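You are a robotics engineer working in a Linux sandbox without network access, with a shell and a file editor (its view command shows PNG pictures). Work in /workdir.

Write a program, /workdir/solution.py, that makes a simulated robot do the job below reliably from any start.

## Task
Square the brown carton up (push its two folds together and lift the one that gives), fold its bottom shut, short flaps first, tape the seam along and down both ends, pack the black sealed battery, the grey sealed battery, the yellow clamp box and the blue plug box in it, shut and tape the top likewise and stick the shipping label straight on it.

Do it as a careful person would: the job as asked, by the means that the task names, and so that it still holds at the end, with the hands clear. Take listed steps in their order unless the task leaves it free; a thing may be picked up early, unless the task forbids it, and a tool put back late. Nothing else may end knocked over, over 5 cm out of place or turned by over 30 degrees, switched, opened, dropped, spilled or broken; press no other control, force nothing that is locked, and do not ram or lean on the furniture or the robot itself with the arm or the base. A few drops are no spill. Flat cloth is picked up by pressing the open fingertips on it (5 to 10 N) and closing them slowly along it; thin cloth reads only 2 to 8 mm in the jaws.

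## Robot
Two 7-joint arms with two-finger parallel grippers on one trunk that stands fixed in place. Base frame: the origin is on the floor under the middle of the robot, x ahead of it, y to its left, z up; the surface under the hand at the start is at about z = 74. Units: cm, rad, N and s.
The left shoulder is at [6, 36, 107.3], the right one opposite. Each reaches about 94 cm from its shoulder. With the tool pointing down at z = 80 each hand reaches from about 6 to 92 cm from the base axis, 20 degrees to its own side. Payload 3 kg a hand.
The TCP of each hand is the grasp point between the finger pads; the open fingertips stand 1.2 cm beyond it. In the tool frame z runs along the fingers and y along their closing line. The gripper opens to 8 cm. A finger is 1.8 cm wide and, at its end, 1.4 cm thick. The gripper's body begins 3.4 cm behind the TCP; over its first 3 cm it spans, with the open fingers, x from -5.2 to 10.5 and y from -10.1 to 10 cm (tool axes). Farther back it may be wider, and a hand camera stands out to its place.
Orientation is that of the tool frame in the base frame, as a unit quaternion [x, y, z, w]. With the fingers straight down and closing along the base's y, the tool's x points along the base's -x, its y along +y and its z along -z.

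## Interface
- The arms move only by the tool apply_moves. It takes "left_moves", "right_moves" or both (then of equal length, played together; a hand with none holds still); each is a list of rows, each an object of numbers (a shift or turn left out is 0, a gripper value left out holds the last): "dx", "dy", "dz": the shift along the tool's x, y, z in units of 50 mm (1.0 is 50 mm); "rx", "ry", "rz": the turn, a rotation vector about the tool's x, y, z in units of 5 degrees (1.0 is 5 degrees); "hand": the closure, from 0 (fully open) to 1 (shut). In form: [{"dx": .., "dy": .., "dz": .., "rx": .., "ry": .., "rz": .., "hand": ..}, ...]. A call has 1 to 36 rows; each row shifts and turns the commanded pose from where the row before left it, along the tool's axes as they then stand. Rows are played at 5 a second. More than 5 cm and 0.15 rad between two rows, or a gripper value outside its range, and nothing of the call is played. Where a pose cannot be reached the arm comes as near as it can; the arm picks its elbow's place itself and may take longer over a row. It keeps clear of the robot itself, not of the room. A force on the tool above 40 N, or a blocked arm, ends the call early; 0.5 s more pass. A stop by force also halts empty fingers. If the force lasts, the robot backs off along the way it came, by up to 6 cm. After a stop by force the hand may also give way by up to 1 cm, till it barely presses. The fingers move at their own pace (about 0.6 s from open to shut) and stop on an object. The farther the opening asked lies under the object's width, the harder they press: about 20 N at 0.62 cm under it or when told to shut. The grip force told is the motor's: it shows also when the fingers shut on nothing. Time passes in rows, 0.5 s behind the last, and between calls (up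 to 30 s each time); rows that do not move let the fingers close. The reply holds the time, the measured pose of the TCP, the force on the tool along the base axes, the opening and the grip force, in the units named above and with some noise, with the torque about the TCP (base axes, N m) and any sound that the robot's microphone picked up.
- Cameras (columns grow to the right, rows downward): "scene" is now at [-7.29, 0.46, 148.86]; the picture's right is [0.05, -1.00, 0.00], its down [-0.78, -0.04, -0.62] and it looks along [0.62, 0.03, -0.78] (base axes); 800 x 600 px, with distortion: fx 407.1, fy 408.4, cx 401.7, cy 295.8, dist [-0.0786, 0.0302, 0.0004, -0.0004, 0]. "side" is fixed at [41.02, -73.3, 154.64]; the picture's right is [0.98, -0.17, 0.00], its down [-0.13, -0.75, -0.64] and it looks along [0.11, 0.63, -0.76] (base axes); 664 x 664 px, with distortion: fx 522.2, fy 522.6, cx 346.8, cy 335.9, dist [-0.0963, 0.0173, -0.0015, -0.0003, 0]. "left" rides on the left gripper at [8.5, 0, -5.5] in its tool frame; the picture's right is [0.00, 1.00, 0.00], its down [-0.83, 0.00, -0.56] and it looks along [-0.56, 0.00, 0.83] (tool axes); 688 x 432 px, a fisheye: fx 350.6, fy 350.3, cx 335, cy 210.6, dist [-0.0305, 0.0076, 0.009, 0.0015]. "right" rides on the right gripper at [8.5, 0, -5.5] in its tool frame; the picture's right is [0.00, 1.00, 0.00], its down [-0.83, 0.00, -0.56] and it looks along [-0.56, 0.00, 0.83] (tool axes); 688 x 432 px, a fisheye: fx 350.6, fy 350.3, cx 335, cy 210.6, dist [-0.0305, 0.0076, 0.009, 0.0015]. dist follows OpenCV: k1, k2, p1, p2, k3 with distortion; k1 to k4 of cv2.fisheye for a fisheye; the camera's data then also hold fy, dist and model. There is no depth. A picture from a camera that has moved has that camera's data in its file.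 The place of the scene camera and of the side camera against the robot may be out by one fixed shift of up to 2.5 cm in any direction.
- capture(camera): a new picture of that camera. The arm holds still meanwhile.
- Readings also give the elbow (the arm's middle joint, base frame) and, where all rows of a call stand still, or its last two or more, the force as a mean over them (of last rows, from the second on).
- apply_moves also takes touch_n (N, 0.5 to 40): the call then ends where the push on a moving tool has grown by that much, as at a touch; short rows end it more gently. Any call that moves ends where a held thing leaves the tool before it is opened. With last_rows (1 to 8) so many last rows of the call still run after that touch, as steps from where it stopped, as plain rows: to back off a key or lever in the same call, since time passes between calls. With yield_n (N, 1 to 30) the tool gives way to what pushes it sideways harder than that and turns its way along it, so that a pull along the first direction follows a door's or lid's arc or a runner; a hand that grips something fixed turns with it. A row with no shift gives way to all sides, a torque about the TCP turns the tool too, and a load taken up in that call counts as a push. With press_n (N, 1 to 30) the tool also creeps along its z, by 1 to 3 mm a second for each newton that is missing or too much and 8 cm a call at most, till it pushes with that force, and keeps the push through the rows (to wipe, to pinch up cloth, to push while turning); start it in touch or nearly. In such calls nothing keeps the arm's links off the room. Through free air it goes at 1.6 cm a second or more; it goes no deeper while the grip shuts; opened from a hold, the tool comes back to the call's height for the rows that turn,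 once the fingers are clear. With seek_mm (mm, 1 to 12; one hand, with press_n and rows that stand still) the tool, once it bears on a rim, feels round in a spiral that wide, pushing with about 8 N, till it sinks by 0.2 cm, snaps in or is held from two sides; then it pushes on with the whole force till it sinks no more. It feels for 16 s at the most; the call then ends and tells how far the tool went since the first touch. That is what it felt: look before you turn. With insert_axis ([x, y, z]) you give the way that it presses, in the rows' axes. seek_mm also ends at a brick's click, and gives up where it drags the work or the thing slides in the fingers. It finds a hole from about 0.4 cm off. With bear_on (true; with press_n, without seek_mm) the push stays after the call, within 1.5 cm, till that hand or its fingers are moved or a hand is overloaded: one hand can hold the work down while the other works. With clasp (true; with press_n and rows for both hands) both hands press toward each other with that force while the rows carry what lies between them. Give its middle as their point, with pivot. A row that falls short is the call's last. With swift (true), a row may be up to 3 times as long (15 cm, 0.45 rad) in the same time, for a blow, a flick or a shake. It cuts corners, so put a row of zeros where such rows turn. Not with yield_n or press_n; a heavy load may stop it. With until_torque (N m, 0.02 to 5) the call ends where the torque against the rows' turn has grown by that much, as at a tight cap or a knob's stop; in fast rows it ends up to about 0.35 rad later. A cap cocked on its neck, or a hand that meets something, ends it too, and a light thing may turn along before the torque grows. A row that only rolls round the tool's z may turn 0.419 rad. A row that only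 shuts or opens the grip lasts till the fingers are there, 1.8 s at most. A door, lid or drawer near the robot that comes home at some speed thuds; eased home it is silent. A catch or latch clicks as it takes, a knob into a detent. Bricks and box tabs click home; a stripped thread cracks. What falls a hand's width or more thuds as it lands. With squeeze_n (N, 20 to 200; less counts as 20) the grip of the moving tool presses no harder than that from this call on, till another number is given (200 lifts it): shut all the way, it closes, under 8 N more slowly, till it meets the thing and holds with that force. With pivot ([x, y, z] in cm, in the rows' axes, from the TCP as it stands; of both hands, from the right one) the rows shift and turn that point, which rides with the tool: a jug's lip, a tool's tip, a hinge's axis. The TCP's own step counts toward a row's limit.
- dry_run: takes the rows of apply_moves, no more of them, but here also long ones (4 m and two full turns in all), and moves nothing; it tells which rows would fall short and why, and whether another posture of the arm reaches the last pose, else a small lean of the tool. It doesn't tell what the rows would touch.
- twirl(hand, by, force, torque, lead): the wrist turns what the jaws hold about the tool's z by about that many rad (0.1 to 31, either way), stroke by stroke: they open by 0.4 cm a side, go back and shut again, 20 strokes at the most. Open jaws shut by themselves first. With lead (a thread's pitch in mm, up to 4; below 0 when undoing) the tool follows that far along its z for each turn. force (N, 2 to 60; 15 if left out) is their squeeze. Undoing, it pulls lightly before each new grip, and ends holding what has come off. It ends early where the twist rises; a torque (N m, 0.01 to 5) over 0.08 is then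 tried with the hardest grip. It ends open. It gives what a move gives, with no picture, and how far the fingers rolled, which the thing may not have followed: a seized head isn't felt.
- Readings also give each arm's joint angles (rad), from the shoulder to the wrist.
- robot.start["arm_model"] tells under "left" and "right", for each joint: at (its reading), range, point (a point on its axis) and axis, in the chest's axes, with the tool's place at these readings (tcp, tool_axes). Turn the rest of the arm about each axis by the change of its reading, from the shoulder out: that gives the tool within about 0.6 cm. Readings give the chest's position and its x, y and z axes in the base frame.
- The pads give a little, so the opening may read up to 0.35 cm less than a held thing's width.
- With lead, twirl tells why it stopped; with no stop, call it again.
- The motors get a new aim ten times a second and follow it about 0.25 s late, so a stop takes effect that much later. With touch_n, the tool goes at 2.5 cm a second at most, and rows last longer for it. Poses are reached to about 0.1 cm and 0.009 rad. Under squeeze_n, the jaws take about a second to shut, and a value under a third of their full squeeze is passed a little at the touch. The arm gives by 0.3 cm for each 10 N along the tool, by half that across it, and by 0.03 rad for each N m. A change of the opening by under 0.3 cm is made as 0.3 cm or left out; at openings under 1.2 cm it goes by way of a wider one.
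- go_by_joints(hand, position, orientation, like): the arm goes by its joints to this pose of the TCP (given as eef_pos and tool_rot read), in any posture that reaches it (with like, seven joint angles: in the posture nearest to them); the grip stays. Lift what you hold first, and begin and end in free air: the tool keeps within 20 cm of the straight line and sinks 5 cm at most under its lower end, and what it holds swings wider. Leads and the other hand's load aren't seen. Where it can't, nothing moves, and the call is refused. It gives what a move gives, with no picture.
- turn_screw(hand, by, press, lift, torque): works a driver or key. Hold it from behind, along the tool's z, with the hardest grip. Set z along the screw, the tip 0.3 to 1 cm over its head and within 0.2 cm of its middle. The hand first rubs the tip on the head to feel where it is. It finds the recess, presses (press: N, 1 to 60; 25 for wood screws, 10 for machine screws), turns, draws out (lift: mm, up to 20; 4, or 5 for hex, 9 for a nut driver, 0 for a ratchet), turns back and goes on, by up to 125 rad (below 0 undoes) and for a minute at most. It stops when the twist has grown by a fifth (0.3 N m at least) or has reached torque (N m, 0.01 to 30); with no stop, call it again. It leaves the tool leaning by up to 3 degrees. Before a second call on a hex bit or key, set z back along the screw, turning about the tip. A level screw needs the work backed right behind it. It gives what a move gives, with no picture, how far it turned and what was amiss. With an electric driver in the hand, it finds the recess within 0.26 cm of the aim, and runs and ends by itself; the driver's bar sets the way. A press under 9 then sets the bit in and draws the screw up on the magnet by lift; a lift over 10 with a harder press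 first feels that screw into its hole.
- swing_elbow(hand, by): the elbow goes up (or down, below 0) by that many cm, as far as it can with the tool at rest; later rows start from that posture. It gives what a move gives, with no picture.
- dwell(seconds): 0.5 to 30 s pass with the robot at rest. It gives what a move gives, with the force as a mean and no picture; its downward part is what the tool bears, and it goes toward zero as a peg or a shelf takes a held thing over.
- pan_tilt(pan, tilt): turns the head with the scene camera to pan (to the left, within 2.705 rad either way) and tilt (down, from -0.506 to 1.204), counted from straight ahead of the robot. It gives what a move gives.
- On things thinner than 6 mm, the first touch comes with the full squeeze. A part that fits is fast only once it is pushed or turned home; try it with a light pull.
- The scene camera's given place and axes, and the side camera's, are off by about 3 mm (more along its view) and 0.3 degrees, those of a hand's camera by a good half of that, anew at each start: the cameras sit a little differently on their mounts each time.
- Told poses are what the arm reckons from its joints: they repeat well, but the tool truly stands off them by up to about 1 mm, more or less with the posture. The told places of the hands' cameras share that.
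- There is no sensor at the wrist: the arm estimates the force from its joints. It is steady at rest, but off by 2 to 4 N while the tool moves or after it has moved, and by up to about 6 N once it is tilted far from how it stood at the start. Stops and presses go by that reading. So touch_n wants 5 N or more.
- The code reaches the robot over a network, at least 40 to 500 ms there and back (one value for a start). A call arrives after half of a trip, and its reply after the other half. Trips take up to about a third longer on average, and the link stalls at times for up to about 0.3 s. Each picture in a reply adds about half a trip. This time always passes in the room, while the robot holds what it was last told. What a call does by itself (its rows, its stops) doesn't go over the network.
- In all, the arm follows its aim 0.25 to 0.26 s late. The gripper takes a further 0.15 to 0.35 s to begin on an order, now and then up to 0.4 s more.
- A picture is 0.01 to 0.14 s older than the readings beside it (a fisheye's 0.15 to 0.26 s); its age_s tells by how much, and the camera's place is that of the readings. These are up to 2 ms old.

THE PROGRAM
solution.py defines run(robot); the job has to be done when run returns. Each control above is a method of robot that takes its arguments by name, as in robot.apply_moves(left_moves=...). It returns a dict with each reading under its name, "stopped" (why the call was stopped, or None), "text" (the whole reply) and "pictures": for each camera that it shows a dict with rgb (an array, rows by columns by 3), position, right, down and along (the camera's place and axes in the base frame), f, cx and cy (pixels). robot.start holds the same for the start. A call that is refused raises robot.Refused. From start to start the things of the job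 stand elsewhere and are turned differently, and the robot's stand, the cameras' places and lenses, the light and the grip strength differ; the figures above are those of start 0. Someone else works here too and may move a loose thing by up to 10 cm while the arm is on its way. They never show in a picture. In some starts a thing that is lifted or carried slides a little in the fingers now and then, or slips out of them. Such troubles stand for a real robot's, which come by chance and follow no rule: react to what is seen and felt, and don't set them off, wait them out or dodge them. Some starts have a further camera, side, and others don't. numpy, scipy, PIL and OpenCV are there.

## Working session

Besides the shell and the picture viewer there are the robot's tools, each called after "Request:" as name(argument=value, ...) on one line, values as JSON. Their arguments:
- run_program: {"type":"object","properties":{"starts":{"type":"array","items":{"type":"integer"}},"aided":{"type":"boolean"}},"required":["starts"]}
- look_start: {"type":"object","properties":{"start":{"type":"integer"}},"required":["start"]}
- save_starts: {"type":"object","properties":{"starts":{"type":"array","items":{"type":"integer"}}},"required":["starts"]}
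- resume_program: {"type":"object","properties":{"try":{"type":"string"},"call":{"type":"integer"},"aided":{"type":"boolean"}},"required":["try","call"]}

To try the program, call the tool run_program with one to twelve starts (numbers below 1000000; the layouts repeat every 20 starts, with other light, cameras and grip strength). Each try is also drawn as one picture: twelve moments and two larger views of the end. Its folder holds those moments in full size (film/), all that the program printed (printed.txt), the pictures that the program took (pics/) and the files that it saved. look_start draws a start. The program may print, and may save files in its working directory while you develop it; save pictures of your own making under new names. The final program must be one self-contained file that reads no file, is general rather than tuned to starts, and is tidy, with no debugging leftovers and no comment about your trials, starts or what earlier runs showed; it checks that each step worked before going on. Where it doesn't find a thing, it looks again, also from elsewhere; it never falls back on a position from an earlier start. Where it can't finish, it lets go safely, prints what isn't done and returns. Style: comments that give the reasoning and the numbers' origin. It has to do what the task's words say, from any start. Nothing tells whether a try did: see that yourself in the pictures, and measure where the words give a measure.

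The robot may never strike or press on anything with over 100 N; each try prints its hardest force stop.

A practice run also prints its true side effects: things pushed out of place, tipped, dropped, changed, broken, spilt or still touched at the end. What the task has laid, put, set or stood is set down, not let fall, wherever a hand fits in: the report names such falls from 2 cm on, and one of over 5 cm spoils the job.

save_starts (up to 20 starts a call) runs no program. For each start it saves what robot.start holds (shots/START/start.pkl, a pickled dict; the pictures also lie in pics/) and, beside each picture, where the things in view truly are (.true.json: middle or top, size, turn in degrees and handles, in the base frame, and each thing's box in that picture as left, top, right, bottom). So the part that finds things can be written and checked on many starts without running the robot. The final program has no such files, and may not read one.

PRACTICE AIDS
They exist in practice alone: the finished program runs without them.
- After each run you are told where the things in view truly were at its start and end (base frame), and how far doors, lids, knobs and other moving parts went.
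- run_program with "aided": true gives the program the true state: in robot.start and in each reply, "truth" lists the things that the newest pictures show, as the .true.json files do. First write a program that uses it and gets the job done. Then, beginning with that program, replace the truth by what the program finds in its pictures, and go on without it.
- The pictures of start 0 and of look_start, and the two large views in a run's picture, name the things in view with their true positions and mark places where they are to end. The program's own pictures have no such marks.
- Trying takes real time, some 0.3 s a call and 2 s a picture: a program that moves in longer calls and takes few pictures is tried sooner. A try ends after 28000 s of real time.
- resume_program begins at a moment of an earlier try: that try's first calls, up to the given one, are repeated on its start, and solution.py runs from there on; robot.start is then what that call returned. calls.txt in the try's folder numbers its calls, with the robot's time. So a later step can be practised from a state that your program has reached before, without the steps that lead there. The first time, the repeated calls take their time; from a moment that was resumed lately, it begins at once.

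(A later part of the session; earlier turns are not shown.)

```bash
cd /workdir && sed -n 420,840p p3_job.py
```

```text
        rest = [point for point in ((40, 1, 12), (50, 1, 20), (60, 1, 26), (70, 0.7, 28), (76, 0.4, 28), (81, 0, 28))
                if point[0] > angle]
        arms.go(left=[stop(lean if angle < 15 else 28) for _, _, lean in rest],
                right=[on_fold(deg, rise, 0) for deg, rise, _ in rest], step=1.5, turn=5)
        expected = arms.aim['right'][0][2]
        arms.bear('right', 10, rows=4)
        held = arms.aim['right']
        arms.go(left=[stop(28, -14, 1), stop(20, -30, 22)], step=3, turn=7)
        if held[0][2] < expected - 1.2:                     # the fingers found no carton under them
            return

        def arc(deg, lift):
            return shifted(held, flat.axes @ V(17 * (cos(deg) - cos(81)), 0, 17 * (sin(deg) - sin(81)) + lift))

        arms.go(right=[arc(deg, 0.15 * (deg > 100)) for deg in (*range(85, 131, 5), 132)], step=1.5)
        arms.wait(12)
        arms.go(right=[arc(deg, 0.25) for deg in range(130, 89, -5)] + [arc(90, 0.6), arc(90, 1.2), arc(90, 3)], step=1.5)

    def square(self):
        angle = 0
        for _ in range(4):
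            if angle < 15:
                self.lay_out_flat()
            self.push_folds(angle)
            angle = self.see_tube()
            if 80 < angle < 105:
                return
            if angle < 15:
                self.see_flat()
        raise Trouble('the carton does not stay square')

    def turn_over(self, place, half, wide, below, above, rolls, slopes):
        """Clasps the carton between the open fingertips and turns it about the place's y.

        The walls are `half` from the middle; the carton reaches `wide` ahead and behind, and
        `below` and `above` the hands. The hands roll and slope from the first number to the second.
        """
        arms, whole = self.arms, rolls[1] - rolls[0]

        def hands(deg, off, lift):
            slope = slopes[0] + (slopes[1] - slopes[0]) * deg / whole
            high = wide * sin(deg) + max(below * cos(deg), -above * cos(deg)) + lift
            return {hand: place(V(0, side * (half + off + 0.9 * abs(sin(slope))), high),
                                rot(Y, rolls[0] + deg) @ frame(-side * Y, Z) @ rot(Y, -slope), TIP)
                    for hand, side in SIDE.items()}

        def squeeze():
            return (arms.force('left') - arms.force('right')) @ place.axes[:, 1] / 2

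        arms.travel(32, 7.2, **hands(0, 5.5, 5))
        arms.go(**hands(0, 1.0, 0), step=2)
        free, off = squeeze(), -0.4                         # each arm gives 0.4 cm to 13 N
        for _ in range(4):
            arms.go(**hands(0, off, 0), step=0.4)
            if squeeze() - free > 8:
                break
            off -= 0.2
        else:
            arms.go(**hands(0, 5.5, 5), step=2)
            raise Trouble('the hands did not get hold of the carton')
        poses = [hands(deg, off, 1.3) for deg in range(0, whole + 1, 15)]
        arms.go(**{hand: [pose[hand] for pose in poses] for hand in HANDS}, step=2, turn=5)
        poses = [hands(whole, off, 0.1), hands(whole, 0.8, 0.1)]
        arms.go(**{hand: [pose[hand] for pose in poses] for hand in HANDS}, step=0.4)
        arms.go(**hands(whole, 5.5, 5), step=2)

    def stand_up(self):
        """A quarter turn brings the bottom's flaps, which point at the robot, to the top."""
        flat = self.flat
        self.turn_over(Place(flat.x, flat.y, flat.yaw + 90), 12.35, 13.6, 8.85, 8.85, (-20, 70), (15, 15))
        self.box, self.crease = flat, ON_FLAPS
        self.see_box()

    def turn_upright(self):
        self.turn_over(self.box, 8.85, 12.35, 11.2, 7.6, (-180, 0), (-30, 22))
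        self.crease = ON_BOTTOM
        self.see_box()

    # -------------------------------------------------------------------------- folding

    def on_long_flap(self, side, x, out=0, radius=6.9, box=None):
        """The pose that pinches a long flap, which leans out by that angle."""
        turn = rot(X, -side * out)
        return (box or self.box)(V(x, side * SHORT, self.crease + BOARD) + radius * turn @ Z, turn @ DOWN)

    def pinch(self, hand, x, out):
        side = SIDE[hand]
        self.arms.travel(self.crease + 14, 4.5, **{hand: self.on_long_flap(side, x, out, 12)})
        self.arms.one(hand, self.on_long_flap(side, x, out), step=1.5)
        self.arms.jaws(0, hand, squeeze_n=60)
        if not 0.1 < self.arms.gap(hand) < 0.8:
            self.arms.jaws(4.5, hand)
            raise Trouble('the fingers missed a flap')

    def spread_flap(self, hold):
        """The left hand slides the carton onto the station by one long flap and steadies it. The
        right one bends the other flap outward, so that it stays out of the way, and holds it at `hold`."""
        arms, box, station = self.arms, self.box, self.station
        self.pinch('left', 0, 0)
        turn = wrap(station.yaw - box.yaw)
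        route = [Place(*(box.origin * (1 - t) + station.origin * t)[:2], box.yaw + turn * t) for t in np.linspace(0, 1, 7)]
        arms.go(left=[self.on_long_flap(1, 0, box=place) for place in route[1:]], step=2, turn=5)
        self.box = station
        self.pinch('right', -8, 0)
        arms.go(right=[self.on_long_flap(-1, -8, out) for out in (16, 32, 48, 64)], step=1, turn=4)
        arms.wait(6)
        arms.go(right=[self.on_long_flap(-1, -8, out) for out in ((64 + hold) / 2, hold)], step=1, turn=4)
        arms.jaws(3.2, 'left')
        arms.go(left=self.on_long_flap(1, 0, 0, 14))

    def release_flap(self, hold):
        self.arms.go(right=[self.on_long_flap(-1, -8, out) for out in ((hold + 34) / 2, 34)], step=1, turn=4)
        self.arms.jaws(3.2, 'right')
        self.arms.go(right=self.on_long_flap(-1, -8, 34, 14))

    def fold(self):
        """Folds the short flaps in and the long ones over them.

        The carton is light, so a flap is led by a fingertip on its edge: that push goes down into
        the table, where one against its face would tip the carton. Each is held a moment to set.
        """
        spread = self.see_box((0, -32, 0, 0))[1]
        arms, box, short, long = self.arms, self.box, self.crease, self.crease + BOARD

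        def short_edge(end, deg, radius=FLAP, dz=0):
            return box(V(end * (LONG - radius * sin(deg)), 0, short + radius * cos(deg) + dz), frame(slant(Y, 20), Y), TIP_AFT)

        def on_both_short(high, y=-2.8):
            return box(V(0, y, short + high), frame(slant(Y, 25), Y), TIP_AFT)

        def left_edge(deg, radius=FLAP, dz=-0.3):
            return box(V(-9.5, SHORT - radius * sin(deg), long + radius * cos(deg) + dz),
                       frame(slant(heading(-35), 20), -heading(-35)), TIP_FORE)

        def on_left_flap(high, y):
            return box(V(-2, y, long + BOARD / 2 + high), frame(slant(-Y, 30), Y), TIP_FORE)

        def behind_right_flap(deg, radius):
            return box(V(4, radius * sin(deg) - SHORT - BOARD / 2 * cos(deg), long + radius * cos(deg) + BOARD / 2 * sin(deg)),
                       frame(slant(Y, 50), Y), TIP_FORE if deg < 40 else TIP_AFT)

        arms.travel(short + 16, 0, left=box(V(-4, 24, short + 18), rolled('left', 45)), right=short_edge(1, 0, 12))
        for end in (1, -1):
            arms.go(right=[short_edge(end, 0, 12), short_edge(end, 0, 9.3)], step=3)
            arms.go(right=[short_edge(end, deg, dz=-0.3) for deg in (0, 5, 10, 20, 30, 45, 60, 75, 90, 100, 108)], step=0.8)
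            arms.wait(3)
            arms.go(right=[short_edge(end, *point) for point in ((90,), (70,), (50, 10), (30, 13))], step=1.5)
        # The open fingers hold both short flaps down until the left long one has come over them.
        arms.go(right=[on_both_short(12), on_both_short(5)], gap=OPEN, step=3)
        arms.go(right=on_both_short(-0.2), step=1)
        arms.go(left=[left_edge(0, 13), left_edge(0, 9.5)], step=3)
        arms.go(left=[left_edge(deg) for deg in (0, 5, 10, 20, 30, 44)], step=0.8)
        out = min(-50, spread - 16)
        arms.go(right=[on_both_short(6, -4.8), on_both_short(14, -10.8), behind_right_flap(out, 14)], step=4)
        arms.jaws(2.4, 'right')
        arms.go(left=[left_edge(deg) for deg in (52, 60, 70, 80)] + [left_edge(89, 8.4, 0.1)],
                right=[behind_right_flap(out, radius) for radius in (14, 14, 14, 10, 7.2)], step=0.8)
        arms.wait(4)
        # The left hand moves onto its flap's face and presses the carton down while the last flap is pushed over.
        arms.go(left=[left_edge(70, FLAP, 0.2), left_edge(50, 9, 0.3), left_edge(40, 13), on_left_flap(11, 6),
                      on_left_flap(6, 3.5)], step=3)
        arms.go(left=[on_left_flap(3, 3.5), on_left_flap(0.2, 3)], step=0.8)
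        arms.bear('left', 8)
        arms.go(right=[behind_right_flap(deg, 6.8 if deg < 50 else 6) for deg in (-35, -15, 0, 15, 30, 45, 60, 75, 88)], step=1)
        arms.wait(6)
        arms.settle('left')
        arms.go(left=[on_left_flap(*point) for point in ((1, 3), (3, 3.5), (6, 5), (9, 7), (12, 9))],
                right=[behind_right_flap(*point) for point in ((70, 6), (52, 6), (30, 7), (10, 10), (0, 16))], step=2)
        if min(self.see_box((50, 50, 89, 89))[:2]) < 35:
            raise Trouble('the long flaps do not stay folded')

    def fold_bottom(self):
        self.spread_flap(34)
        self.release_flap(34)
        self.fold()

    # -------------------------------------------------------------------------- taping

    def take_gun(self):
        arms = self.arms
        for _ in range(5):
            # Tilted toward the roll, the camera has the handle and the hub in one picture.
            arms.travel(self.crease + 12, OPEN, right=look_pose(self.gun.point((-14, -2, 30)), self.gun.point((-4, -1, 3)),
                                                                -self.gun.axes[:, 0]))
            view, before = self.view('right'), self.gun
            place, fit = match([view], 'red', GUN, [(before.x, before.y, before.yaw)])
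            self.gun = place if fit > 0.55 else self.find('tape gun', lambda view: search_gun(view, on_table(self.edges)), view)
            if fit <= 0.55 or place.apart(before) > 3:
                continue
            grip = self.gun(GUN_GRIP, DOWN)
            arms.travel(12, 6, right=shifted(grip, 4 * Z))
            if not arms.go(right=grip, step=0.5, touch_n=12):
                arms.jaws(0, 'right', squeeze_n=200)
                if abs(arms.gap('right') - 2.2) < 0.5:
                    return
                arms.jaws(6, 'right')
            arms.go(right=shifted(grip, 10 * Z))
        raise Trouble('the tape gun could not be picked up')

    def return_gun(self):
        grip = self.gun(GUN_GRIP, DOWN)
        self.arms.go(right=[shifted(grip, 30 * Z), shifted(grip, 2 * Z)], step=3.5)
        self.arms.go(right=grip, step=0.4, touch_n=10)
        self.arms.jaws(4.8, 'right')
        self.arms.go(right=shifted(grip, 12 * Z))

    def roller(self, x, high, lean, y=0):
        """The pose with the roller there; `lean` turns the handle from upright toward the robot."""
        return self.box(V(x, y, high), frame(Y, V(-sin(lean), 0, cos(lean))), ROLLER)

    def roller_at(self):
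        position, axes = self.arms.pose('right')
        return self.box.local(position + axes @ ROLLER)

    def feel(self, start, toward, lean, give):
        """Steps the roller toward the carton until it lags its aim by `give`, and returns that aim.

        The wrist's give is a finer gauge than the force that the arm estimates.
        """
        def lag():
            return (aim - self.roller_at()) @ toward

        aim = start
        free = lag()
        while (aim - start) @ toward < 3.5:
            aim = aim + toward * max(0.15, give + 0.1 - (lag() - free))
            self.arms.go(right=self.roller(aim[0], aim[2], lean), step=0.4)
            if lag() - free > give:
                return aim
        raise Trouble('the roller did not meet the carton')

    def run_tape(self):
        """Up the far wall, along the seam toward the robot, and down the near wall."""
        arms, box, top = self.arms, self.box, self.crease + 1.5 * BOARD
        wall = LONG + BOARD / 2 + ROLLER_RADIUS

        def on_both_flaps(high):
            return box(V(-7.5, 0, top + high), frame(slant(heading(-52), 33), -heading(-52)), TIP_FORE)

        def beside_seam(high):
            return box(V(-2, 6.3, top + high), frame(slant(-Y, 38), Y), TIP_FORE)

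        arms.travel(top + 12, OPEN, left=on_both_flaps(7))
        arms.go(left=on_both_flaps(0.3), step=0.8)
        arms.bear('left', 16)
        grip = arms.aim['right']
        arms.go(right=[shifted(grip, 12 * Z), shifted(grip, 30 * Z), self.roller(17, 17, 8, -24), self.roller(17, 17, 8),
                       self.roller(wall + 1.6, top - 5, 8)], step=3)
        far = self.feel(V(wall + 1.6, 0, top - 5), -X, 8, 0.55)[0]
        corner = self.roller_at()[0] - ROLLER_RADIUS
        arms.go(right=[self.roller(far, top - 0.3, 8), self.roller(far - 0.1, top + 0.9, 8), self.roller(corner + 0.3, top + 1.7, 8),
                       self.roller(corner - 0.6, top + 1.9, 8)], step=0.6)
        high = self.feel(V(corner - 0.6, 0, top + 1.9), -Z, 8, 0.2)[2]
        arms.go(right=self.roller(1, high, 8), step=0.7)
        # Half of the seam is taped and holds; the left hand makes way.
        arms.settle('left')
        arms.go(left=[shifted(arms.aim['left'], 3 * Z), shifted(arms.aim['left'], 5 * Z + 6 * Y), beside_seam(4)], step=2)
        arms.settle('left')
        arms.go(left=beside_seam(0.3), step=1)
        arms.bear('left', 14)
        # The blade trails the roller and bites once the gun stands within 55 degrees of the near wall.
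        near = corner - 2 * LONG - BOARD
        arms.go(right=[self.roller(-5, high, 22), self.roller(near, high + 0.05, 55), self.roller(near - 1.0, high - 0.1, 60),
                       self.roller(near - 1.8, high - 1.0, 65), self.roller(near - 1.9, top - 1.5, 65)], step=0.7, turn=3)
        x = self.feel(V(near - 1.9, 0, top - 1.5), X, 65, 0.3)[0]
        arms.go(right=self.roller(x, top - 6.5, 65), step=0.7)
        for lean in (44, 39, 34, 29):
            if 'snap' in arms.heard:
                break
            arms.go(right=self.roller(x, top - 6.5, lean), step=0.6, turn=2)
        cut = 'snap' in arms.heard
        arms.go(right=[self.roller(x - 2, top - 6.5, lean), self.roller(x - 4, top - 3, 35), self.roller(-18, top + 3, 35, -4)], step=1)
        arms.settle('left')
        arms.go(left=[shifted(arms.aim['left'], by) for by in (5 * Z, 8 * Z + 12 * Y, 8 * Z + 16 * Y)],
                right=[self.roller(-16, top + 5, 35, -8), self.roller(-9, top + 7, 25, -17), self.roller(10, 18, 8, -24)], step=3.5)
        if not cut:
            raise Trouble('the tape was not cut')

    def tape(self):
        self.take_gun()
        self.run_tape()
        self.return_gun()
        self.see_box((90, 90, 90, 90))

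    # -------------------------------------------------------------------------- packing

    def put_in(self, item, end, lean, opening):
        arms, (_, wide, high) = self.arms, item.size

        def inside(x, height, lean=0, y=PACK_Y):
            return self.box(V(x, y, height), rot(Y, -lean) @ frame(-Z, Y))

        # As far toward the end as the hand's body (10.3 to each side, 3.4 up) stays 0.4 cm off the wall.
        x = end * (11.6 - 10.3 * cos(lean) + 3.4 * sin(lean))
        down = FLOOR + (high - GRIP_DEPTH) * cos(lean) + wide / 2 * sin(lean)
        above, low = FLOOR + high + TERMINALS + 2, 4.1
        arms.go(left=way_over('left', arms.aim['left'], inside(0, 27, y=-3.5), 27), step=4)
        if not self.holds(item):
            return False
        arms.go(left=[inside(0, 12, y=-3.5), inside(end * 0.8, above + 1.5), inside(x, down + 2, end * lean)], step=2, turn=5)
        arms.go(left=inside(x, down - 0.05, end * lean), step=0.4, touch_n=12)
        # Opening slowly lets a leaning item settle onto its base.
        arms.go(left=[(*arms.aim['left'], gap) for gap in np.linspace(wide, min(OPEN, wide + (3 if lean else 1)), 4)])
        arms.go(left=[inside(x, above + 0.6, end * lean), inside(-end * 0.9, above)], step=1, turn=5)
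        if opening is not None:
            arms.jaws(0, 'left')
            if lean:
                arms.go(left=inside(-end * 0.9, low), step=1)
            else:       # it stands too near the middle for upright fingers to get behind it
                arms.go(left=[inside(-end * 3.1, above - 0.4, -end * 20), inside(-end * 3.1, low + 1.1, -end * 20)], step=1, turn=5)
                arms.go(left=inside(-end, low + 0.7), step=0.5, turn=4)
            arms.go(left=inside(end * 1.3, low, -4 if lean else 0), step=0.6, turn=4)
            if opening:
                arms.go(left=[(*arms.aim['left'], gap) for gap in np.linspace(0.8, opening, 10)])
                arms.jaws(4, 'left')
        arms.go(left=[inside(0, above), inside(0, 11, y=-3.3), inside(0, 27, y=-3.3)], step=3)
        return True

    def pack(self):
        self.spread_flap(52)
        self.see_box((0, -52, 0, 0), self.watch(self.box.point(self.crease * Z), ['left']) + [self.view('scene')])
        for name, end, lean, opening in PACKING:
            for _ in range(4):
                local = self.pick(name, 27)
                if abs(local[1][2, 0]) > 0.1:               # taken at a slant, it would not go in upright
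                    self.set_aside(name, local, self.kept_free())
                elif self.put_in(self.items[name], end, lean, opening):
                    del self.items[name]
                    self.view('left')
                    break
                else:
                    self.find_item(name)
            else:
                raise Trouble('the %s could not be packed' % name)
        self.release_flap(52)

    # -------------------------------------------------------------------------- labelling

    @staticmethod
    def on_label_end(place, deg, gap, lean, lift=0.0):
        """The inner finger's pad at the label's near end, while that end is bent up by `deg`.

        The end stands 3.8 cm out over the feeder's lip. The place is that of the label's middle.
        """
        axes = frame(slant(X, lean), -Y)
        across = X * cos(lean) + Z * sin(lean)
        return (*place(V(-1.9 - 3.8 * cos(deg), 0, 3.8 * sin(deg) + lift) + gap / 2 * across + 0.4 * axes[:, 2], axes), gap)

    def take_label(self):
        arms = self.arms
        for _ in range(4):
            arms.travel(24, OPEN, right=look_pose(self.label.point((-9, -3, 30)), self.label.point((0, 0, LABEL_HIGH)), -X - Y))
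            view, before = self.view('right'), self.label
            place, fit = see_label([view], [(before.x, before.y, before.yaw)])
            self.label = place if fit > 0.55 else self.find('label', lambda view: search_label(view, on_table(self.edges)), view)
            if fit > 0.55 and place.apart(before) < 3:
                break
        else:
            raise Trouble('the label was not seen clearly')

        def end(deg, gap):
            return self.on_label_end(self.label, deg, gap, 27, LABEL_HIGH)

        forward = self.label.axes[:, 0]
        arms.travel(16, 4.2, right=shifted(end(0, 4.2), 4 * Z - 3 * forward))
        arms.go(right=[shifted(end(0, 4.2), -3 * forward), shifted(end(0, 4.2), 0.1 * forward)], step=1)
        arms.go(right=[shifted(end(deg, 4.2), 0.1 * forward) for deg in (15, 30)], step=0.5)
        arms.go(right=[end(*point) for point in ((40, 3.2), (50, 2.2), (58, 1.2), (63, 0.3), (63, 0), (63, 0))])
        arms.jaws(0, 'right', squeeze_n=40)
        held = arms.aim['right']
        arms.go(right=[shifted(held, ahead * forward + up * Z) for ahead, up in ((1, 2), (2, 5), (2, 9), (0, 14))], step=1.2)
        self.view('right')

    def stick_label(self):
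        arms, top = self.arms, self.crease + 1.5 * BOARD
        self.take_label()
        place = Place(*self.box.point(LABEL_AT)[:2], self.box.yaw)

        def hanging(x, high, lean):
            return place(V(x, 0, top + high), frame(slant(X, lean), -Y))

        # The far end touches first, and the rest is rolled down from it.
        arms.go(right=hanging(1, 13, 40), step=3)
        self.view('right')
        arms.go(right=[hanging(0, 8, 40), hanging(-2.5, 5.5, 35), hanging(-3.5, 3.3, 27)], step=1)
        arms.go(right=[self.on_label_end(place, *point, top) for point in
                       ((63, 1.5, 24), (63, 3, 19), (60, 4.5, 14), (56, 6, 9), (52, 7.5, 4), (48, 7.5, 0), (42, 7.5, -4))])
        arms.go(right=self.on_label_end(place, 33, 7.5, -4, top), step=0.2)
        # The outer finger presses the label down at its far end, in its middle and at its near end.
        pressing = arms.aim['right']
        for back in (0, 3.8, 7.5):
            spot = shifted(pressing, -back * place.axes[:, 0])
            if back:
                arms.go(right=[shifted(arms.aim['right'], 0.7 * Z), shifted(spot, 0.5 * Z)], step=0.5)
            arms.go(right=shifted(spot, -1.0 * Z), step=0.15, touch_n=10)
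        arms.go(right=hanging(0, 14, 0), step=3)
        self.see_box((90, 90, 90, 90))

    # -------------------------------------------------------------------------- the whole

    def steps(self):
        return [('finding the things', self.survey), ('squaring the carton up', self.square),
                ('standing it up', self.stand_up), ('folding the bottom', self.fold_bottom),
                ('taping the bottom', self.tape), ('turning the carton over', self.turn_upright),
                ('packing it', self.pack), ('folding the top', self.fold), ('taping the top', self.tape),
                ('sticking the label on', self.stick_label)]


def run(robot):
    job = Job(robot)
    steps = job.steps()
    for done, (_, step) in enumerate(steps):
        try:
            step()
        except (Trouble, robot.Refused) as why:
            print('Stopped: %s. Not done: %s.' % (why, ', '.join(name for name, _ in steps[done:])))
            return
    job.park()
```

```bash
cd /workdir && cat p2_vision.py
```

```text
# ------------------------------------------------------------------------------ pictures

CAMERA_AT = V(8.5, 0, -5.5)         # a hand's camera and its line of sight, in the tool's axes
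CAMERA_ALONG = V(-0.5625, 0, 0.8268)


def look_pose(eye, target, back):
    """The pose from which a hand's camera at `eye` looks at `target`, the tool's x toward `back`."""
    axes = frame(target - eye, back) @ frame(CAMERA_ALONG, X).T
    return put(eye, axes, CAMERA_AT)


def ramp(value, zero, one):
    return np.clip((value - zero) / (one - zero), 0, 1)


def sample(image, uv):
    uv = np.asarray(uv, np.float32)
    return cv2.remap(image, uv[..., 0], uv[..., 1], cv2.INTER_LINEAR)


class View:
    """A picture with its camera. Colours are logarithms of ratios to the table's light grey,
    which takes out the camera's exposure and colour cast."""

    def __init__(self, data, shift=V(0, 0, 0), hand=None):
        self.eye = V(*data['position']) + shift
        self.axes = np.array([data['right'], data['down'], data['along']], float)
        self.focal = V(data['f'], data.get('fy', data['f']))
        self.middle = V(data['cx'], data['cy'])
        self.fisheye = data.get('model') == 'fisheye'
        self.dist = V(*data.get('dist', [0] * 5))
        rgb = cv2.GaussianBlur(np.asarray(data['rgb'], np.float32), (0, 0), 0.8)
        self.size = rgb.shape[1::-1]
        grid = np.dstack(np.meshgrid(np.arange(1.5, self.size[0], 4), np.arange(1.5, self.size[1], 4)))
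        rays = self.rays(grid).reshape(*grid.shape[:2], 3)
        seen = self.past_fingers(rays, *hand) if hand else np.ones(grid.shape[:2], bool)
        seen &= sample(rgb, grid).max(2) > 6            # a fisheye's corners are black
        self.seen = cv2.resize(seen.astype(np.float32), self.size)
        log = np.log(rgb + 4)                           # the 4 keeps dark pixels from running wild
        log -= self.table_colour(sample(log, grid), rays, seen)
        self.rgb = np.exp(log)
        self.light = log.mean(2)
        self.red, self.yellow = log[..., 0] - log[..., 1], log[..., 1] - log[..., 2]
        self.maps = {}

    def project(self, points):
        c = (np.asarray(points, float) - self.eye) @ self.axes.T
        k = self.dist
        if self.fisheye:
            r = np.hypot(c[..., 0], c[..., 1]) + 1e-9
            t = np.minimum(np.arctan2(r, c[..., 2]), 1.5)
            xy = c[..., :2] * (t * (1 + k[0] * t**2 + k[1] * t**4 + k[2] * t**6 + k[3] * t**8) / r)[..., None]
        else:
            x, y = np.moveaxis(np.clip(c[..., :2] / np.maximum(c[..., 2:], 1e-3), -1.6, 1.6), -1, 0)
            r2 = x * x + y * y
            gain = 1 + k[0] * r2 + k[1] * r2**2 + k[4] * r2**3
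            xy = np.stack([x * gain + 2 * k[2] * x * y + k[3] * (r2 + 2 * x * x),
                           y * gain + k[2] * (r2 + 2 * y * y) + 2 * k[3] * x * y], -1)
        return xy * self.focal + self.middle

    def rays(self, uv):
        lens = np.array([[self.focal[0], 0, self.middle[0]], [0, self.focal[1], self.middle[1]], [0, 0, 1]])
        undo = cv2.fisheye.undistortPoints if self.fisheye else cv2.undistortPoints
        flat = undo(np.asarray(uv, float).reshape(-1, 1, 2), lens, self.dist).reshape(-1, 2)
        return np.c_[flat, np.ones(len(flat))] @ self.axes

    @staticmethod
    def past_fingers(rays, axes, gap):
        """Which rays miss the hand's own fingers, whose near faces lie at x = 0.9 (1.3 with a margin)."""
        d = rays @ axes
        far = (1.3 - CAMERA_AT[0]) / np.minimum(d[..., 0], -1e-6)
        y, z = far * d[..., 1], CAMERA_AT[2] + far * d[..., 2]
        return (z > 1.7) | ((z > -1.8) & (np.abs(y) < 0.75 * (gap / 2 - 0.5)))

    def table_colour(self, log, rays, seen):
        """The colour of the lighter half of the nearly grey pixels where the table should be."""
        spot = self.eye + rays * ((TABLE - self.eye[2]) / np.minimum(rays[..., 2:], -1e-6))
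        grey = seen & (np.abs(np.diff(log, axis=2) + 0.04).max(2) < 0.14)
        there = grey & (np.abs(spot[..., 0] - 65) < 30) & (np.abs(spot[..., 1]) < 52)
        pixels = log[there if there.sum() > 200 else grey if grey.sum() > 50 else seen]
        return np.median(pixels[pixels.mean(1) >= np.median(pixels.mean(1))], axis=0)

    def shade(self):
        """The table's own brightness, which falls off in soft shadows and toward the corners."""
        light, red, yellow = (cv2.resize(m, None, fx=0.125, fy=0.125, interpolation=cv2.INTER_AREA)
                              for m in (self.light, self.red, self.yellow))
        bare = (np.abs(red) < 0.05) & (np.abs(yellow) < 0.04) & (light > -0.6) & (light < 0.2)
        for _ in range(2):
            weight = bare.astype(np.float32) + 1e-4
            level = cv2.GaussianBlur(np.where(bare, light, 0) * weight, (0, 0), 4) / cv2.GaussianBlur(weight, (0, 0), 4)
            bare &= light > level - 0.08
        return cv2.resize(level, self.size)

    def colour(self, kind):
        """Two maps from 0 to 1: how much a pixel is of that colour, and one that drops at its edge.

        Against the table (red over green, green over blue) card reads (0.2, 0.3), tape
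        (0.4, 0.6), the yellow box (0.2, 1.0), the blue one (-0.4, -0.6) and the gun (0.7, 0);
        in brightness the grey battery reads -0.3 to -0.8 and the black one -0.8 to -1.5.
        """
        if kind not in self.maps:
            red, yellow = self.red, self.yellow
            warm, off_brown = 0.55 * red + 0.83 * yellow, np.abs(0.83 * red - 0.55 * yellow)
            grey = np.maximum(ramp(np.hypot(red, yellow + 0.06), 0.26, 0.16), ramp(red - np.abs(yellow), 0.2, 0.4))
            edge = None
            if kind == 'brown':
                area = ramp(warm, 0.10, 0.26) * ramp(off_brown, 0.30, 0.18)
            elif kind == 'tape':
                area = ramp(warm, 0.50, 0.60) * ramp(off_brown, 0.30, 0.18)
            elif kind == 'yellow':
                area = ramp(yellow - red, 0.25, 0.55)
            elif kind == 'blue':
                area = ramp(-red - yellow, 0.2, 0.5)
            elif kind == 'red':
                area = ramp(red - np.abs(yellow), 0.15, 0.42)
            elif kind == 'cream':
                area = ramp(yellow, 0.0, 0.035) * ramp(self.light, -1.3, -0.9)
            elif kind == 'white':
                area = ramp(self.light, -0.9, -0.2) * ramp(np.abs(warm), 0.28, 0.12)
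            else:
                dark = self.shade() - self.light
                if kind == 'black':
                    area, edge = grey * ramp(dark, 0.55, 0.85), grey * ramp(dark, 0, 0.75)
                else:
                    area, edge = grey * ramp(dark, 0.10, 0.24) * ramp(dark, 1.2, 0.9), grey * ramp(dark, 0, 0.4)
            self.maps[kind] = area.astype(np.float32), (area if edge is None else edge).astype(np.float32)
        return self.maps[kind]

    def share(self, kind, points):
        """The part of these points that shows the colour; nan where they can't be seen."""
        uv = self.project(np.reshape(points, (1, -1, 3)))
        seen = sample(self.seen, uv) > 0.9
        return float(sample(self.colour(kind)[0], uv)[seen].mean()) if seen.mean() > 0.3 else math.nan


# ------------------------------------------------------------------------------ fitting shapes
# A shape is an array of flat four-sided faces. It is first slid over the coloured area of the
# pictures, then its outline is drawn onto their edges.

def face(corner, a, b):
    return [corner, corner + a, corner + a + b, corner + b]


def block(low, high):
    low, high = V(*low), V(*high)
    sides = np.diag(high - low)
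    return np.array([face(start, sign * sides[k - 1], sign * sides[k - 2])
                     for k in range(3) for start, sign in ((low, 1), (high, -1))])


def disc(middle, radius):
    rim = [middle + radius * heading(a) for a in range(0, 360, 15)]
    return np.array([[rim[k], rim[k + 1], rim[-k - 2], rim[-k - 1]] for k in range(11)])


def overlap(views, kind, faces):
    """The area (cm2) that the shape covers in the right colour, less that in a wrong one."""
    t = np.arange(3)[:, None] / 3
    rims = (faces[:, :, None] * (1 - t) + np.roll(faces, -1, 1)[:, :, None] * t).reshape(len(faces), -1, 3)
    total = 0.0
    for view in views:
        uv = view.project(rims)
        low = np.clip(uv.min((0, 1)), 0, view.size).astype(int)
        high = np.clip(uv.max((0, 1)) + 2, 0, view.size).astype(int)
        if (high - low).min() < 2:
            continue
        mask = np.zeros((high - low)[::-1], np.uint8)
        for rim in np.round((uv - low) * 8).astype(np.int32):
            cv2.fillPoly(mask, [rim], 1, shift=3)
        if ('vote', kind) not in view.maps:
            view.maps['vote', kind] = (2 * view.colour(kind)[0] - 1) * view.seen
        votes = view.maps['vote', kind][low[1]:high[1], low[0]:high[0]]
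        pixel = np.linalg.norm(faces.mean((0, 1)) - view.eye) / view.focal[0]
        total += cv2.mean(votes, mask)[0] * cv2.countNonZero(mask) * pixel**2
    return total


def climb(worth, start, steps, halvings=3):
    """Pattern search for the greatest worth."""
    best, steps = V(*start), V(*steps)
    most = worth(best)
    for _ in range(halvings + 1):
        for _ in range(12):
            before = most
            for change in np.diag(steps)[steps > 0]:
                for trial in (best + change, best - change):
                    value = worth(trial)
                    if value > most:
                        best, most = trial, value
                        break
            if most == before:
                break
        steps = steps / 2
    return best, most


def outline(view, faces, spacing=5.0):
    """Points on the shape's silhouette: face, corner, part of the edge, and outward normal in the picture."""
    ends = np.roll(faces, -1, 1)
    counts = np.clip(np.linalg.norm(view.project(ends) - view.project(faces), axis=2) / spacing, 1, 40).astype(int)
    which, corner = np.divmod(np.repeat(np.arange(counts.size), counts.ravel()), 4)
    part = np.concatenate([(np.arange(n) + 0.5) / n for n in counts.ravel()])[:, None]
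    along = ends[which, corner] - faces[which, corner]
    points = faces[which, corner] + part * along
    sight = points - view.eye
    across = np.cross(along, sight)
    across *= (np.linalg.norm(sight, axis=1) / view.focal[0] / (np.linalg.norm(across, axis=1) + 1e-9))[:, None]
    fences = np.cross(faces - view.eye, ends - view.eye).reshape(-1, 3)

    def covered(rays):
        side = (rays @ fences.T).reshape(len(rays), -1, 4)
        return ((side > 0).all(2) | (side < 0).all(2)).any(1)

    ahead, behind = covered(sight + 0.7 * across), covered(sight - 0.7 * across)
    uv = view.project(points)
    tangent = view.project(points + 0.01 * along) - uv
    normal = tangent[:, ::-1] * (1, -1) / (np.linalg.norm(tangent, axis=1, keepdims=True) + 1e-9)
    outward = view.project(points + across * np.where(behind, 1, -1)[:, None]) - uv
    normal *= np.sign((normal * outward).sum(1))[:, None]
    keep = (ahead != behind) & (sample(view.seen, uv[None])[0] > 0.99)
    return which[keep], corner[keep], part[keep], normal[keep]


def on_edges(faces, which, corner, part):
    return faces[which, corner] * (1 - part) + faces[which, (corner + 1) % 4] * part


def find_edges(view, kind, uv, normal, reach):
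    """How far along each normal (px) the colour ends at a sharp edge; nan where it doesn't."""
    offsets = np.arange(-reach - 3, reach + 3.1, 0.5)
    line = uv[:, None] + normal[:, None] * offsets[:, None]
    rgb, inside = sample(view.rgb, line), sample(view.colour(kind)[1], line)
    sharp = np.linalg.norm(rgb[:, 7:-3] - rgb[:, 3:-7], axis=2) / (np.linalg.norm(rgb[:, 5:-5], axis=2) + 0.5)
    drop = inside[:, :-10] - inside[:, 10:]
    offsets = offsets[5:-5]
    good = (drop > (0.15 if kind in ('grey', 'black') else 0.35)) & (sample(view.seen, line)[:, 5:-5] > 0.99)
    rows = np.arange(len(uv))
    best = (sharp * drop * good * np.exp(-(offsets / (1.5 * reach))**2))[:, 1:-1].argmax(1) + 1
    before, peak, after = (np.linalg.norm(rgb[rows, best + k + 7] - rgb[rows, best + k + 3], axis=1) for k in (-1, 0, 1))
    fine = np.clip((after - before) / np.maximum(4 * peak - 2 * before - 2 * after, 1e-6), -1.5, 1.5)
    return np.where(good[rows, best] & (sharp[rows, best] > 0.035), offsets[best] + 0.5 * fine, np.nan)


def refine(views, kind, shape, start, spread, reaches=(1.2, 0.8, 0.5, 0.35)):
    """Least squares on the outline. `spread` tells how far each number may be off its start.

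    Returns the numbers, and the part of the outline that lies on an edge within 0.3 cm.
    """
    start, spread = V(*start), V(*spread)
    best, support = start.copy(), 0.0
    for reach in reaches:
        faces, marks = shape(best), []
        for view in views:
            *where, normal = outline(view, faces)
            if len(normal):
                pixel = np.linalg.norm(faces.mean((0, 1)) - view.eye) / view.focal[0]
                uv = view.project(on_edges(faces, *where))
                found = find_edges(view, kind, uv, normal, int(np.clip(reach / pixel, 3, 30)))
                marks.append((view, where, normal, (uv * normal).sum(1) + found, pixel))
        if not marks:
            return start, 0.0

        def misses(numbers):
            moved = shape(numbers)
            return np.concatenate([((view.project(on_edges(moved, *where)) * normal).sum(1) - edge) * pixel
                                   for view, where, normal, edge, pixel in marks])

        miss = misses(best)
        hit = ~np.isnan(miss)
        slope = np.column_stack([(misses(best + 0.01 * change) - miss)[hit] * 100 for change in np.diag(spread)])
        step = np.zeros(len(best))
        for scale in (reach, reach / 2, reach / 3):
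            # Neighbouring points share their errors, so each counts as if it were 0.4 cm off.
            weight = 1 / (1 + ((miss[hit] + slope @ step) / scale)**2)**2 / 0.4**2
            step = np.linalg.solve(slope.T @ (slope * weight[:, None]) + np.eye(len(best)),
                                   -slope.T @ (weight * miss[hit]) - (best - start) / spread)
        best = best + step * spread
        support = float((np.abs(miss[hit] + slope @ step) < 0.3).sum() / max(len(miss), 12))
    return best, support


def standing(faces):
    """A rigid shape as a function of x, y and yaw."""
    return lambda numbers: Place(*numbers[:3]).point(faces)


def match(views, kind, faces, starts, steps=(1.6, 1.6, 16)):
    """The best place of a rigid shape near these starts, and how well it fits there (0 to 1)."""
    shape = standing(faces)
    rough = max((climb(lambda p: overlap(views, kind, shape(p)), start, steps, 2) for start in starts),
                key=lambda found: found[1])[0]
    numbers, support = refine(views, kind, shape, rough, (2, 2, 15))
    inner = faces.mean((0, 1)) + 0.7 * (faces - faces.mean((0, 1)))
    filled = [view.share(kind, Place(*numbers).point([inner, (inner + inner.mean(1, keepdims=True)) / 2] * 1))
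              for view in views]
    filled = [value for value in filled if not math.isnan(value)]
    return Place(*numbers), support * min(1.0, np.mean(filled) / 0.7) if filled else 0.0


# A plan of the table in cells of 0.5 cm: rows along x, columns along y.
PLAN_X, PLAN_Y = np.arange(10, 125, 0.5), np.arange(-100, 100, 0.5)
PLAN = np.dstack(np.meshgrid(PLAN_X, PLAN_Y, indexing='ij'))


def plan_of(view, image):
    return sample(image * view.seen, view.project(np.dstack([PLAN, np.full(PLAN.shape[:2], TABLE)])))


def spots(view, kind, height, blur, within, count):
    """The places where the colour is densest, taken to lie at that height over the table."""
    dense = cv2.GaussianBlur(plan_of(view, view.colour(kind)[0]) * within, (0, 0), 2 * blur)
    found = []
    while len(found) < count and dense.max() > 0.2:
        spot = PLAN[np.unravel_index(dense.argmax(), dense.shape)]
        found.append(spot + (view.eye[:2] - spot) * height / (view.eye[2] - TABLE))
        dense[np.linalg.norm(PLAN - spot, axis=2) < 4 * blur] = 0
    return found


# ------------------------------------------------------------------------------ the things

# Colour, length, width and height of the goods.
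GOODS = {'yellow clamp box': ('yellow', 8.5, 5.0, 4.0), 'blue plug box': ('blue', 8.0, 4.5, 4.5),
         'black sealed battery': ('black', 9.7, 4.3, 5.2), 'grey sealed battery': ('grey', 9.7, 2.5, 5.2)}
TERMINALS = 0.6                     # they stand out of a battery's top by this much

# The carton: half its length and width to the middle of the board, the board and a flap's width.
LONG, SHORT, BOARD, FLAP = 12.17, 8.68, 0.35, 8.6
# The height of the short flaps' creases when it stands on its open top flaps, and on its shut bottom.
ON_FLAPS, ON_BOTTOM = 18.3, 9.95
# Flat or as a tube its frame lies in the middle of the long wall that is on the table, with x
# toward the fold that has to be lifted. The upper layer's slots lie one short wall from the other fold.
FLAT = block((-11.9, -13.7, 0), (29.1, 13.7, 0.9))
SLOT = 2 * SHORT - LONG

# The tape gun lies on its side: the red handle and the red hub of the roll.
HUB = V(3.62, 1.02, 5.55)
GUN = np.concatenate([block((-15.2, -2.8, 1.4), (-2.3, -0.85, 4.4)), disc(HUB, 3.75)])
# The label lies on its feeder, x pointing away from its free end.
LABEL_HIGH = 7.5
LABEL = np.array([face(V(-5.7, -3.8, 0), 11.4 * X, 7.6 * Y)])
# The face of the instruction card leans back from its foot.
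LEAFLET = np.array([face(V(0, -21, 0), 42 * Y, V(15.7, 0, 26.5))])
FEEDER = block((-3.0, -5.9, 0), (8.3, 5.9, LABEL_HIGH))


def tube(numbers):
    """The carton lying with open ends: x, y, yaw and the angle of its short walls."""
    rise = 2 * (SHORT + BOARD / 2) * V(cos(numbers[3]), 0, sin(numbers[3]))
    near, along, deep = V(-LONG - BOARD / 2, -13.55, 0), (2 * LONG + BOARD) * X, 27.1 * Y
    return Place(*numbers[:3]).point([face(near, along, deep), face(near + rise, along, deep),
                                      face(near, rise, deep), face(near + along, rise, deep)])


def carton(numbers, crease):
    """The standing carton: x, y, yaw, its skew, and how far the flaps at +y, -y, +x and -x are folded in."""
    a, b = LONG + BOARD / 2, SHORT + BOARD / 2
    faces = [face(V(-a, -b, 0), 2 * a * X, 2 * b * Y)]
    for (out, along, far, half, high), fold in zip(((Y, X, b, a, crease + BOARD), (-Y, X, b, a, crease + BOARD),
                                                    (X, Y, a, b, crease), (-X, Y, a, b, crease)), numbers[4:]):
        faces.append(face(far * out - half * along, 2 * half * along, high * Z))
        half -= 0.4
        faces.append(face((far - 0.1) * out - half * along + high * Z, 2 * half * along,
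                          FLAP * (Z * cos(fold) - out * sin(fold))))
    faces = np.array(faces)
    faces[..., 0] += faces[..., 1] * sin(numbers[3])
    return Place(*numbers[:3]).point(faces)


class Item:
    """One of the goods as it lies: `size` is along its place's x, along its y, and upward."""

    def __init__(self, name, place, size):
        self.name, self.place, self.size = name, place, size

    def faces(self):
        return self.place.point(item_faces(self.size))


def item_faces(size):
    return block((-size[0] / 2, -size[1] / 2, 0), (size[0] / 2, size[1] / 2, size[2]))


def see_item(views, name, starts):
    """Tries the three faces it may lie on; the one it is meant to stand on wins a near tie."""
    kind, long, wide, high = GOODS[name]
    best, best_fit = None, 0.0
    for size, doubt in (((long, wide, high), 0), ((long, high, wide), 0.08), ((max(wide, high), min(wide, high), long), 0.12)):
        place, fit = match(views, kind, item_faces(size), starts)
        if fit - doubt > best_fit:
            best, best_fit = Item(name, place, size), fit - doubt
        if best_fit > 0.9:
            break
    return best, best_fit


def search_item(view, name, within):
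    found = [see_item([view], name, [(*spot, yaw) for yaw in (0, 60, 120)])
             for spot in spots(view, GOODS[name][0], 2.5, 1.5, within, 3)]
    return max(found + [(None, 0.0)], key=lambda pair: pair[1])


def search_flat(view, within):
    """The flat carton, turned the way its dark slots tell."""
    middle = FLAT.mean((0, 1))
    spot = spots(view, 'brown', 0.9, 7, within, 1)
    if not spot:
        return None, 0.0
    place, fit = match([view], 'brown', FLAT - middle * X, [(*spot[0], yaw) for yaw in (0, 60, 120)], (3, 3, 16))
    ways = [Place(*(place.origin - middle[0] * heading(yaw))[:2], wrap(yaw)) for yaw in (place.yaw, place.yaw + 180)]

    def slot_depth(way):
        lines = [[(SLOT + du, v, 1.3) for v in (-12, -10, -8, -6, 6, 8, 10, 12)] for du in np.arange(-2, 2.1, 0.2)]
        light = sample(view.light, view.project(way.point(lines))).mean(1)
        return np.median(light) - light.min()

    return max(ways, key=slot_depth), fit


def search_gun(view, within):
    found = [match([view], 'red', GUN, [(*(spot - (rot(Z, yaw) @ HUB)[:2]), yaw) for yaw in range(0, 360, 30)])
             for spot in spots(view, 'red', 5.6, 2, within, 2)]
    return max(found + [(None, 0.0)], key=lambda pair: pair[1])


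def see_label(views, starts):
    """The label on its feeder: a white patch in a dark block."""
    def worth(numbers):
        place = Place(*numbers)
        return overlap(views, 'black', place.point(FEEDER)) - 2 * overlap(views, 'black', place.point(LABEL + LABEL_HIGH * Z))

    rough = max((climb(worth, start, (2, 2, 12)) for start in starts), key=lambda found: found[1])[0]
    numbers, support = refine(views, 'white', standing(LABEL + LABEL_HIGH * Z), rough, (2, 2, 15))
    return Place(*numbers), support


def search_label(view, within):
    found = [see_label([view], [(spot[0] + dx, spot[1], yaw) for dx in (-3, 2) for yaw in (-25, 0, 25)])
             for spot in spots(view, 'black', 5, 4, within, 3)]
    return max(found + [(None, 0.0)], key=lambda pair: pair[1])


def table_edges(view):
    """The rectangle (front, back, right, left) that holds the most light grey and the least else."""
    bare = (np.abs(view.red) < 0.09) & (np.abs(view.yellow) < 0.09) & (view.light > -0.42)
    votes = plan_of(view, bare.astype(np.float32)) - 0.45
    rows, columns = slice(None), slice(*np.searchsorted(PLAN_Y, (-55, 55)))

    def best_run(values):
        sums = np.r_[0, np.cumsum(values)]
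        end = int((sums - np.minimum.accumulate(sums)).argmax())
        return slice(int(sums[:end + 1].argmin()), end)

    for _ in range(2):
        rows = best_run((votes[:, columns] - 0.1).sum(1))
        columns = best_run(votes[rows].sum(0))
    if rows.stop - rows.start < 80 or columns.stop - columns.start < 160:
        return None
    return PLAN_X[rows.start], PLAN_X[rows.stop - 1], PLAN_Y[columns.start], PLAN_Y[columns.stop - 1]


def on_table(edges, margin=0.0):
    front, back, right, left = edges
    return ((PLAN[..., 0] > front + margin) & (PLAN[..., 0] < back - margin)
            & (PLAN[..., 1] > right + margin) & (PLAN[..., 1] < left - margin))


def hidden_by(view, faces, margin):
    """The cells of the plan that this shape hides from the view."""
    points = faces.reshape(-1, 3)
    shadow = view.eye + (points - view.eye) * ((TABLE - view.eye[2]) / (points[:, 2:] - view.eye[2]))
    return footprint(shadow, margin)


def footprint(points, margin=0.0):
    """The cells of the plan within `margin` of the points' convex hull."""
    cells = (np.reshape(points, (-1, 3))[:, 1::-1] - (PLAN_Y[0], PLAN_X[0])) * 2
    mask = np.ones(PLAN.shape[:2], np.uint8)
    cv2.fillConvexPoly(mask, cv2.convexHull(np.round(cells).astype(np.int32)), 0)
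    return cv2.distanceTransform(mask, cv2.DIST_L2, 5) <= 2 * margin


def search_leaflet(view, edges):
    """The instruction card stands at the back of the table, cream against the table and the wall."""
    shape = standing(LEAFLET)
    starts = [(x, y, 0) for x in np.arange(55, edges[1] - 10, 8) for y in np.arange(edges[2] + 20, edges[3] - 19, 10)]
    starts.sort(key=lambda start: -overlap([view], 'cream', shape(start)))
    return match([view], 'cream', LEAFLET, starts[:3], (4, 4, 8))
```

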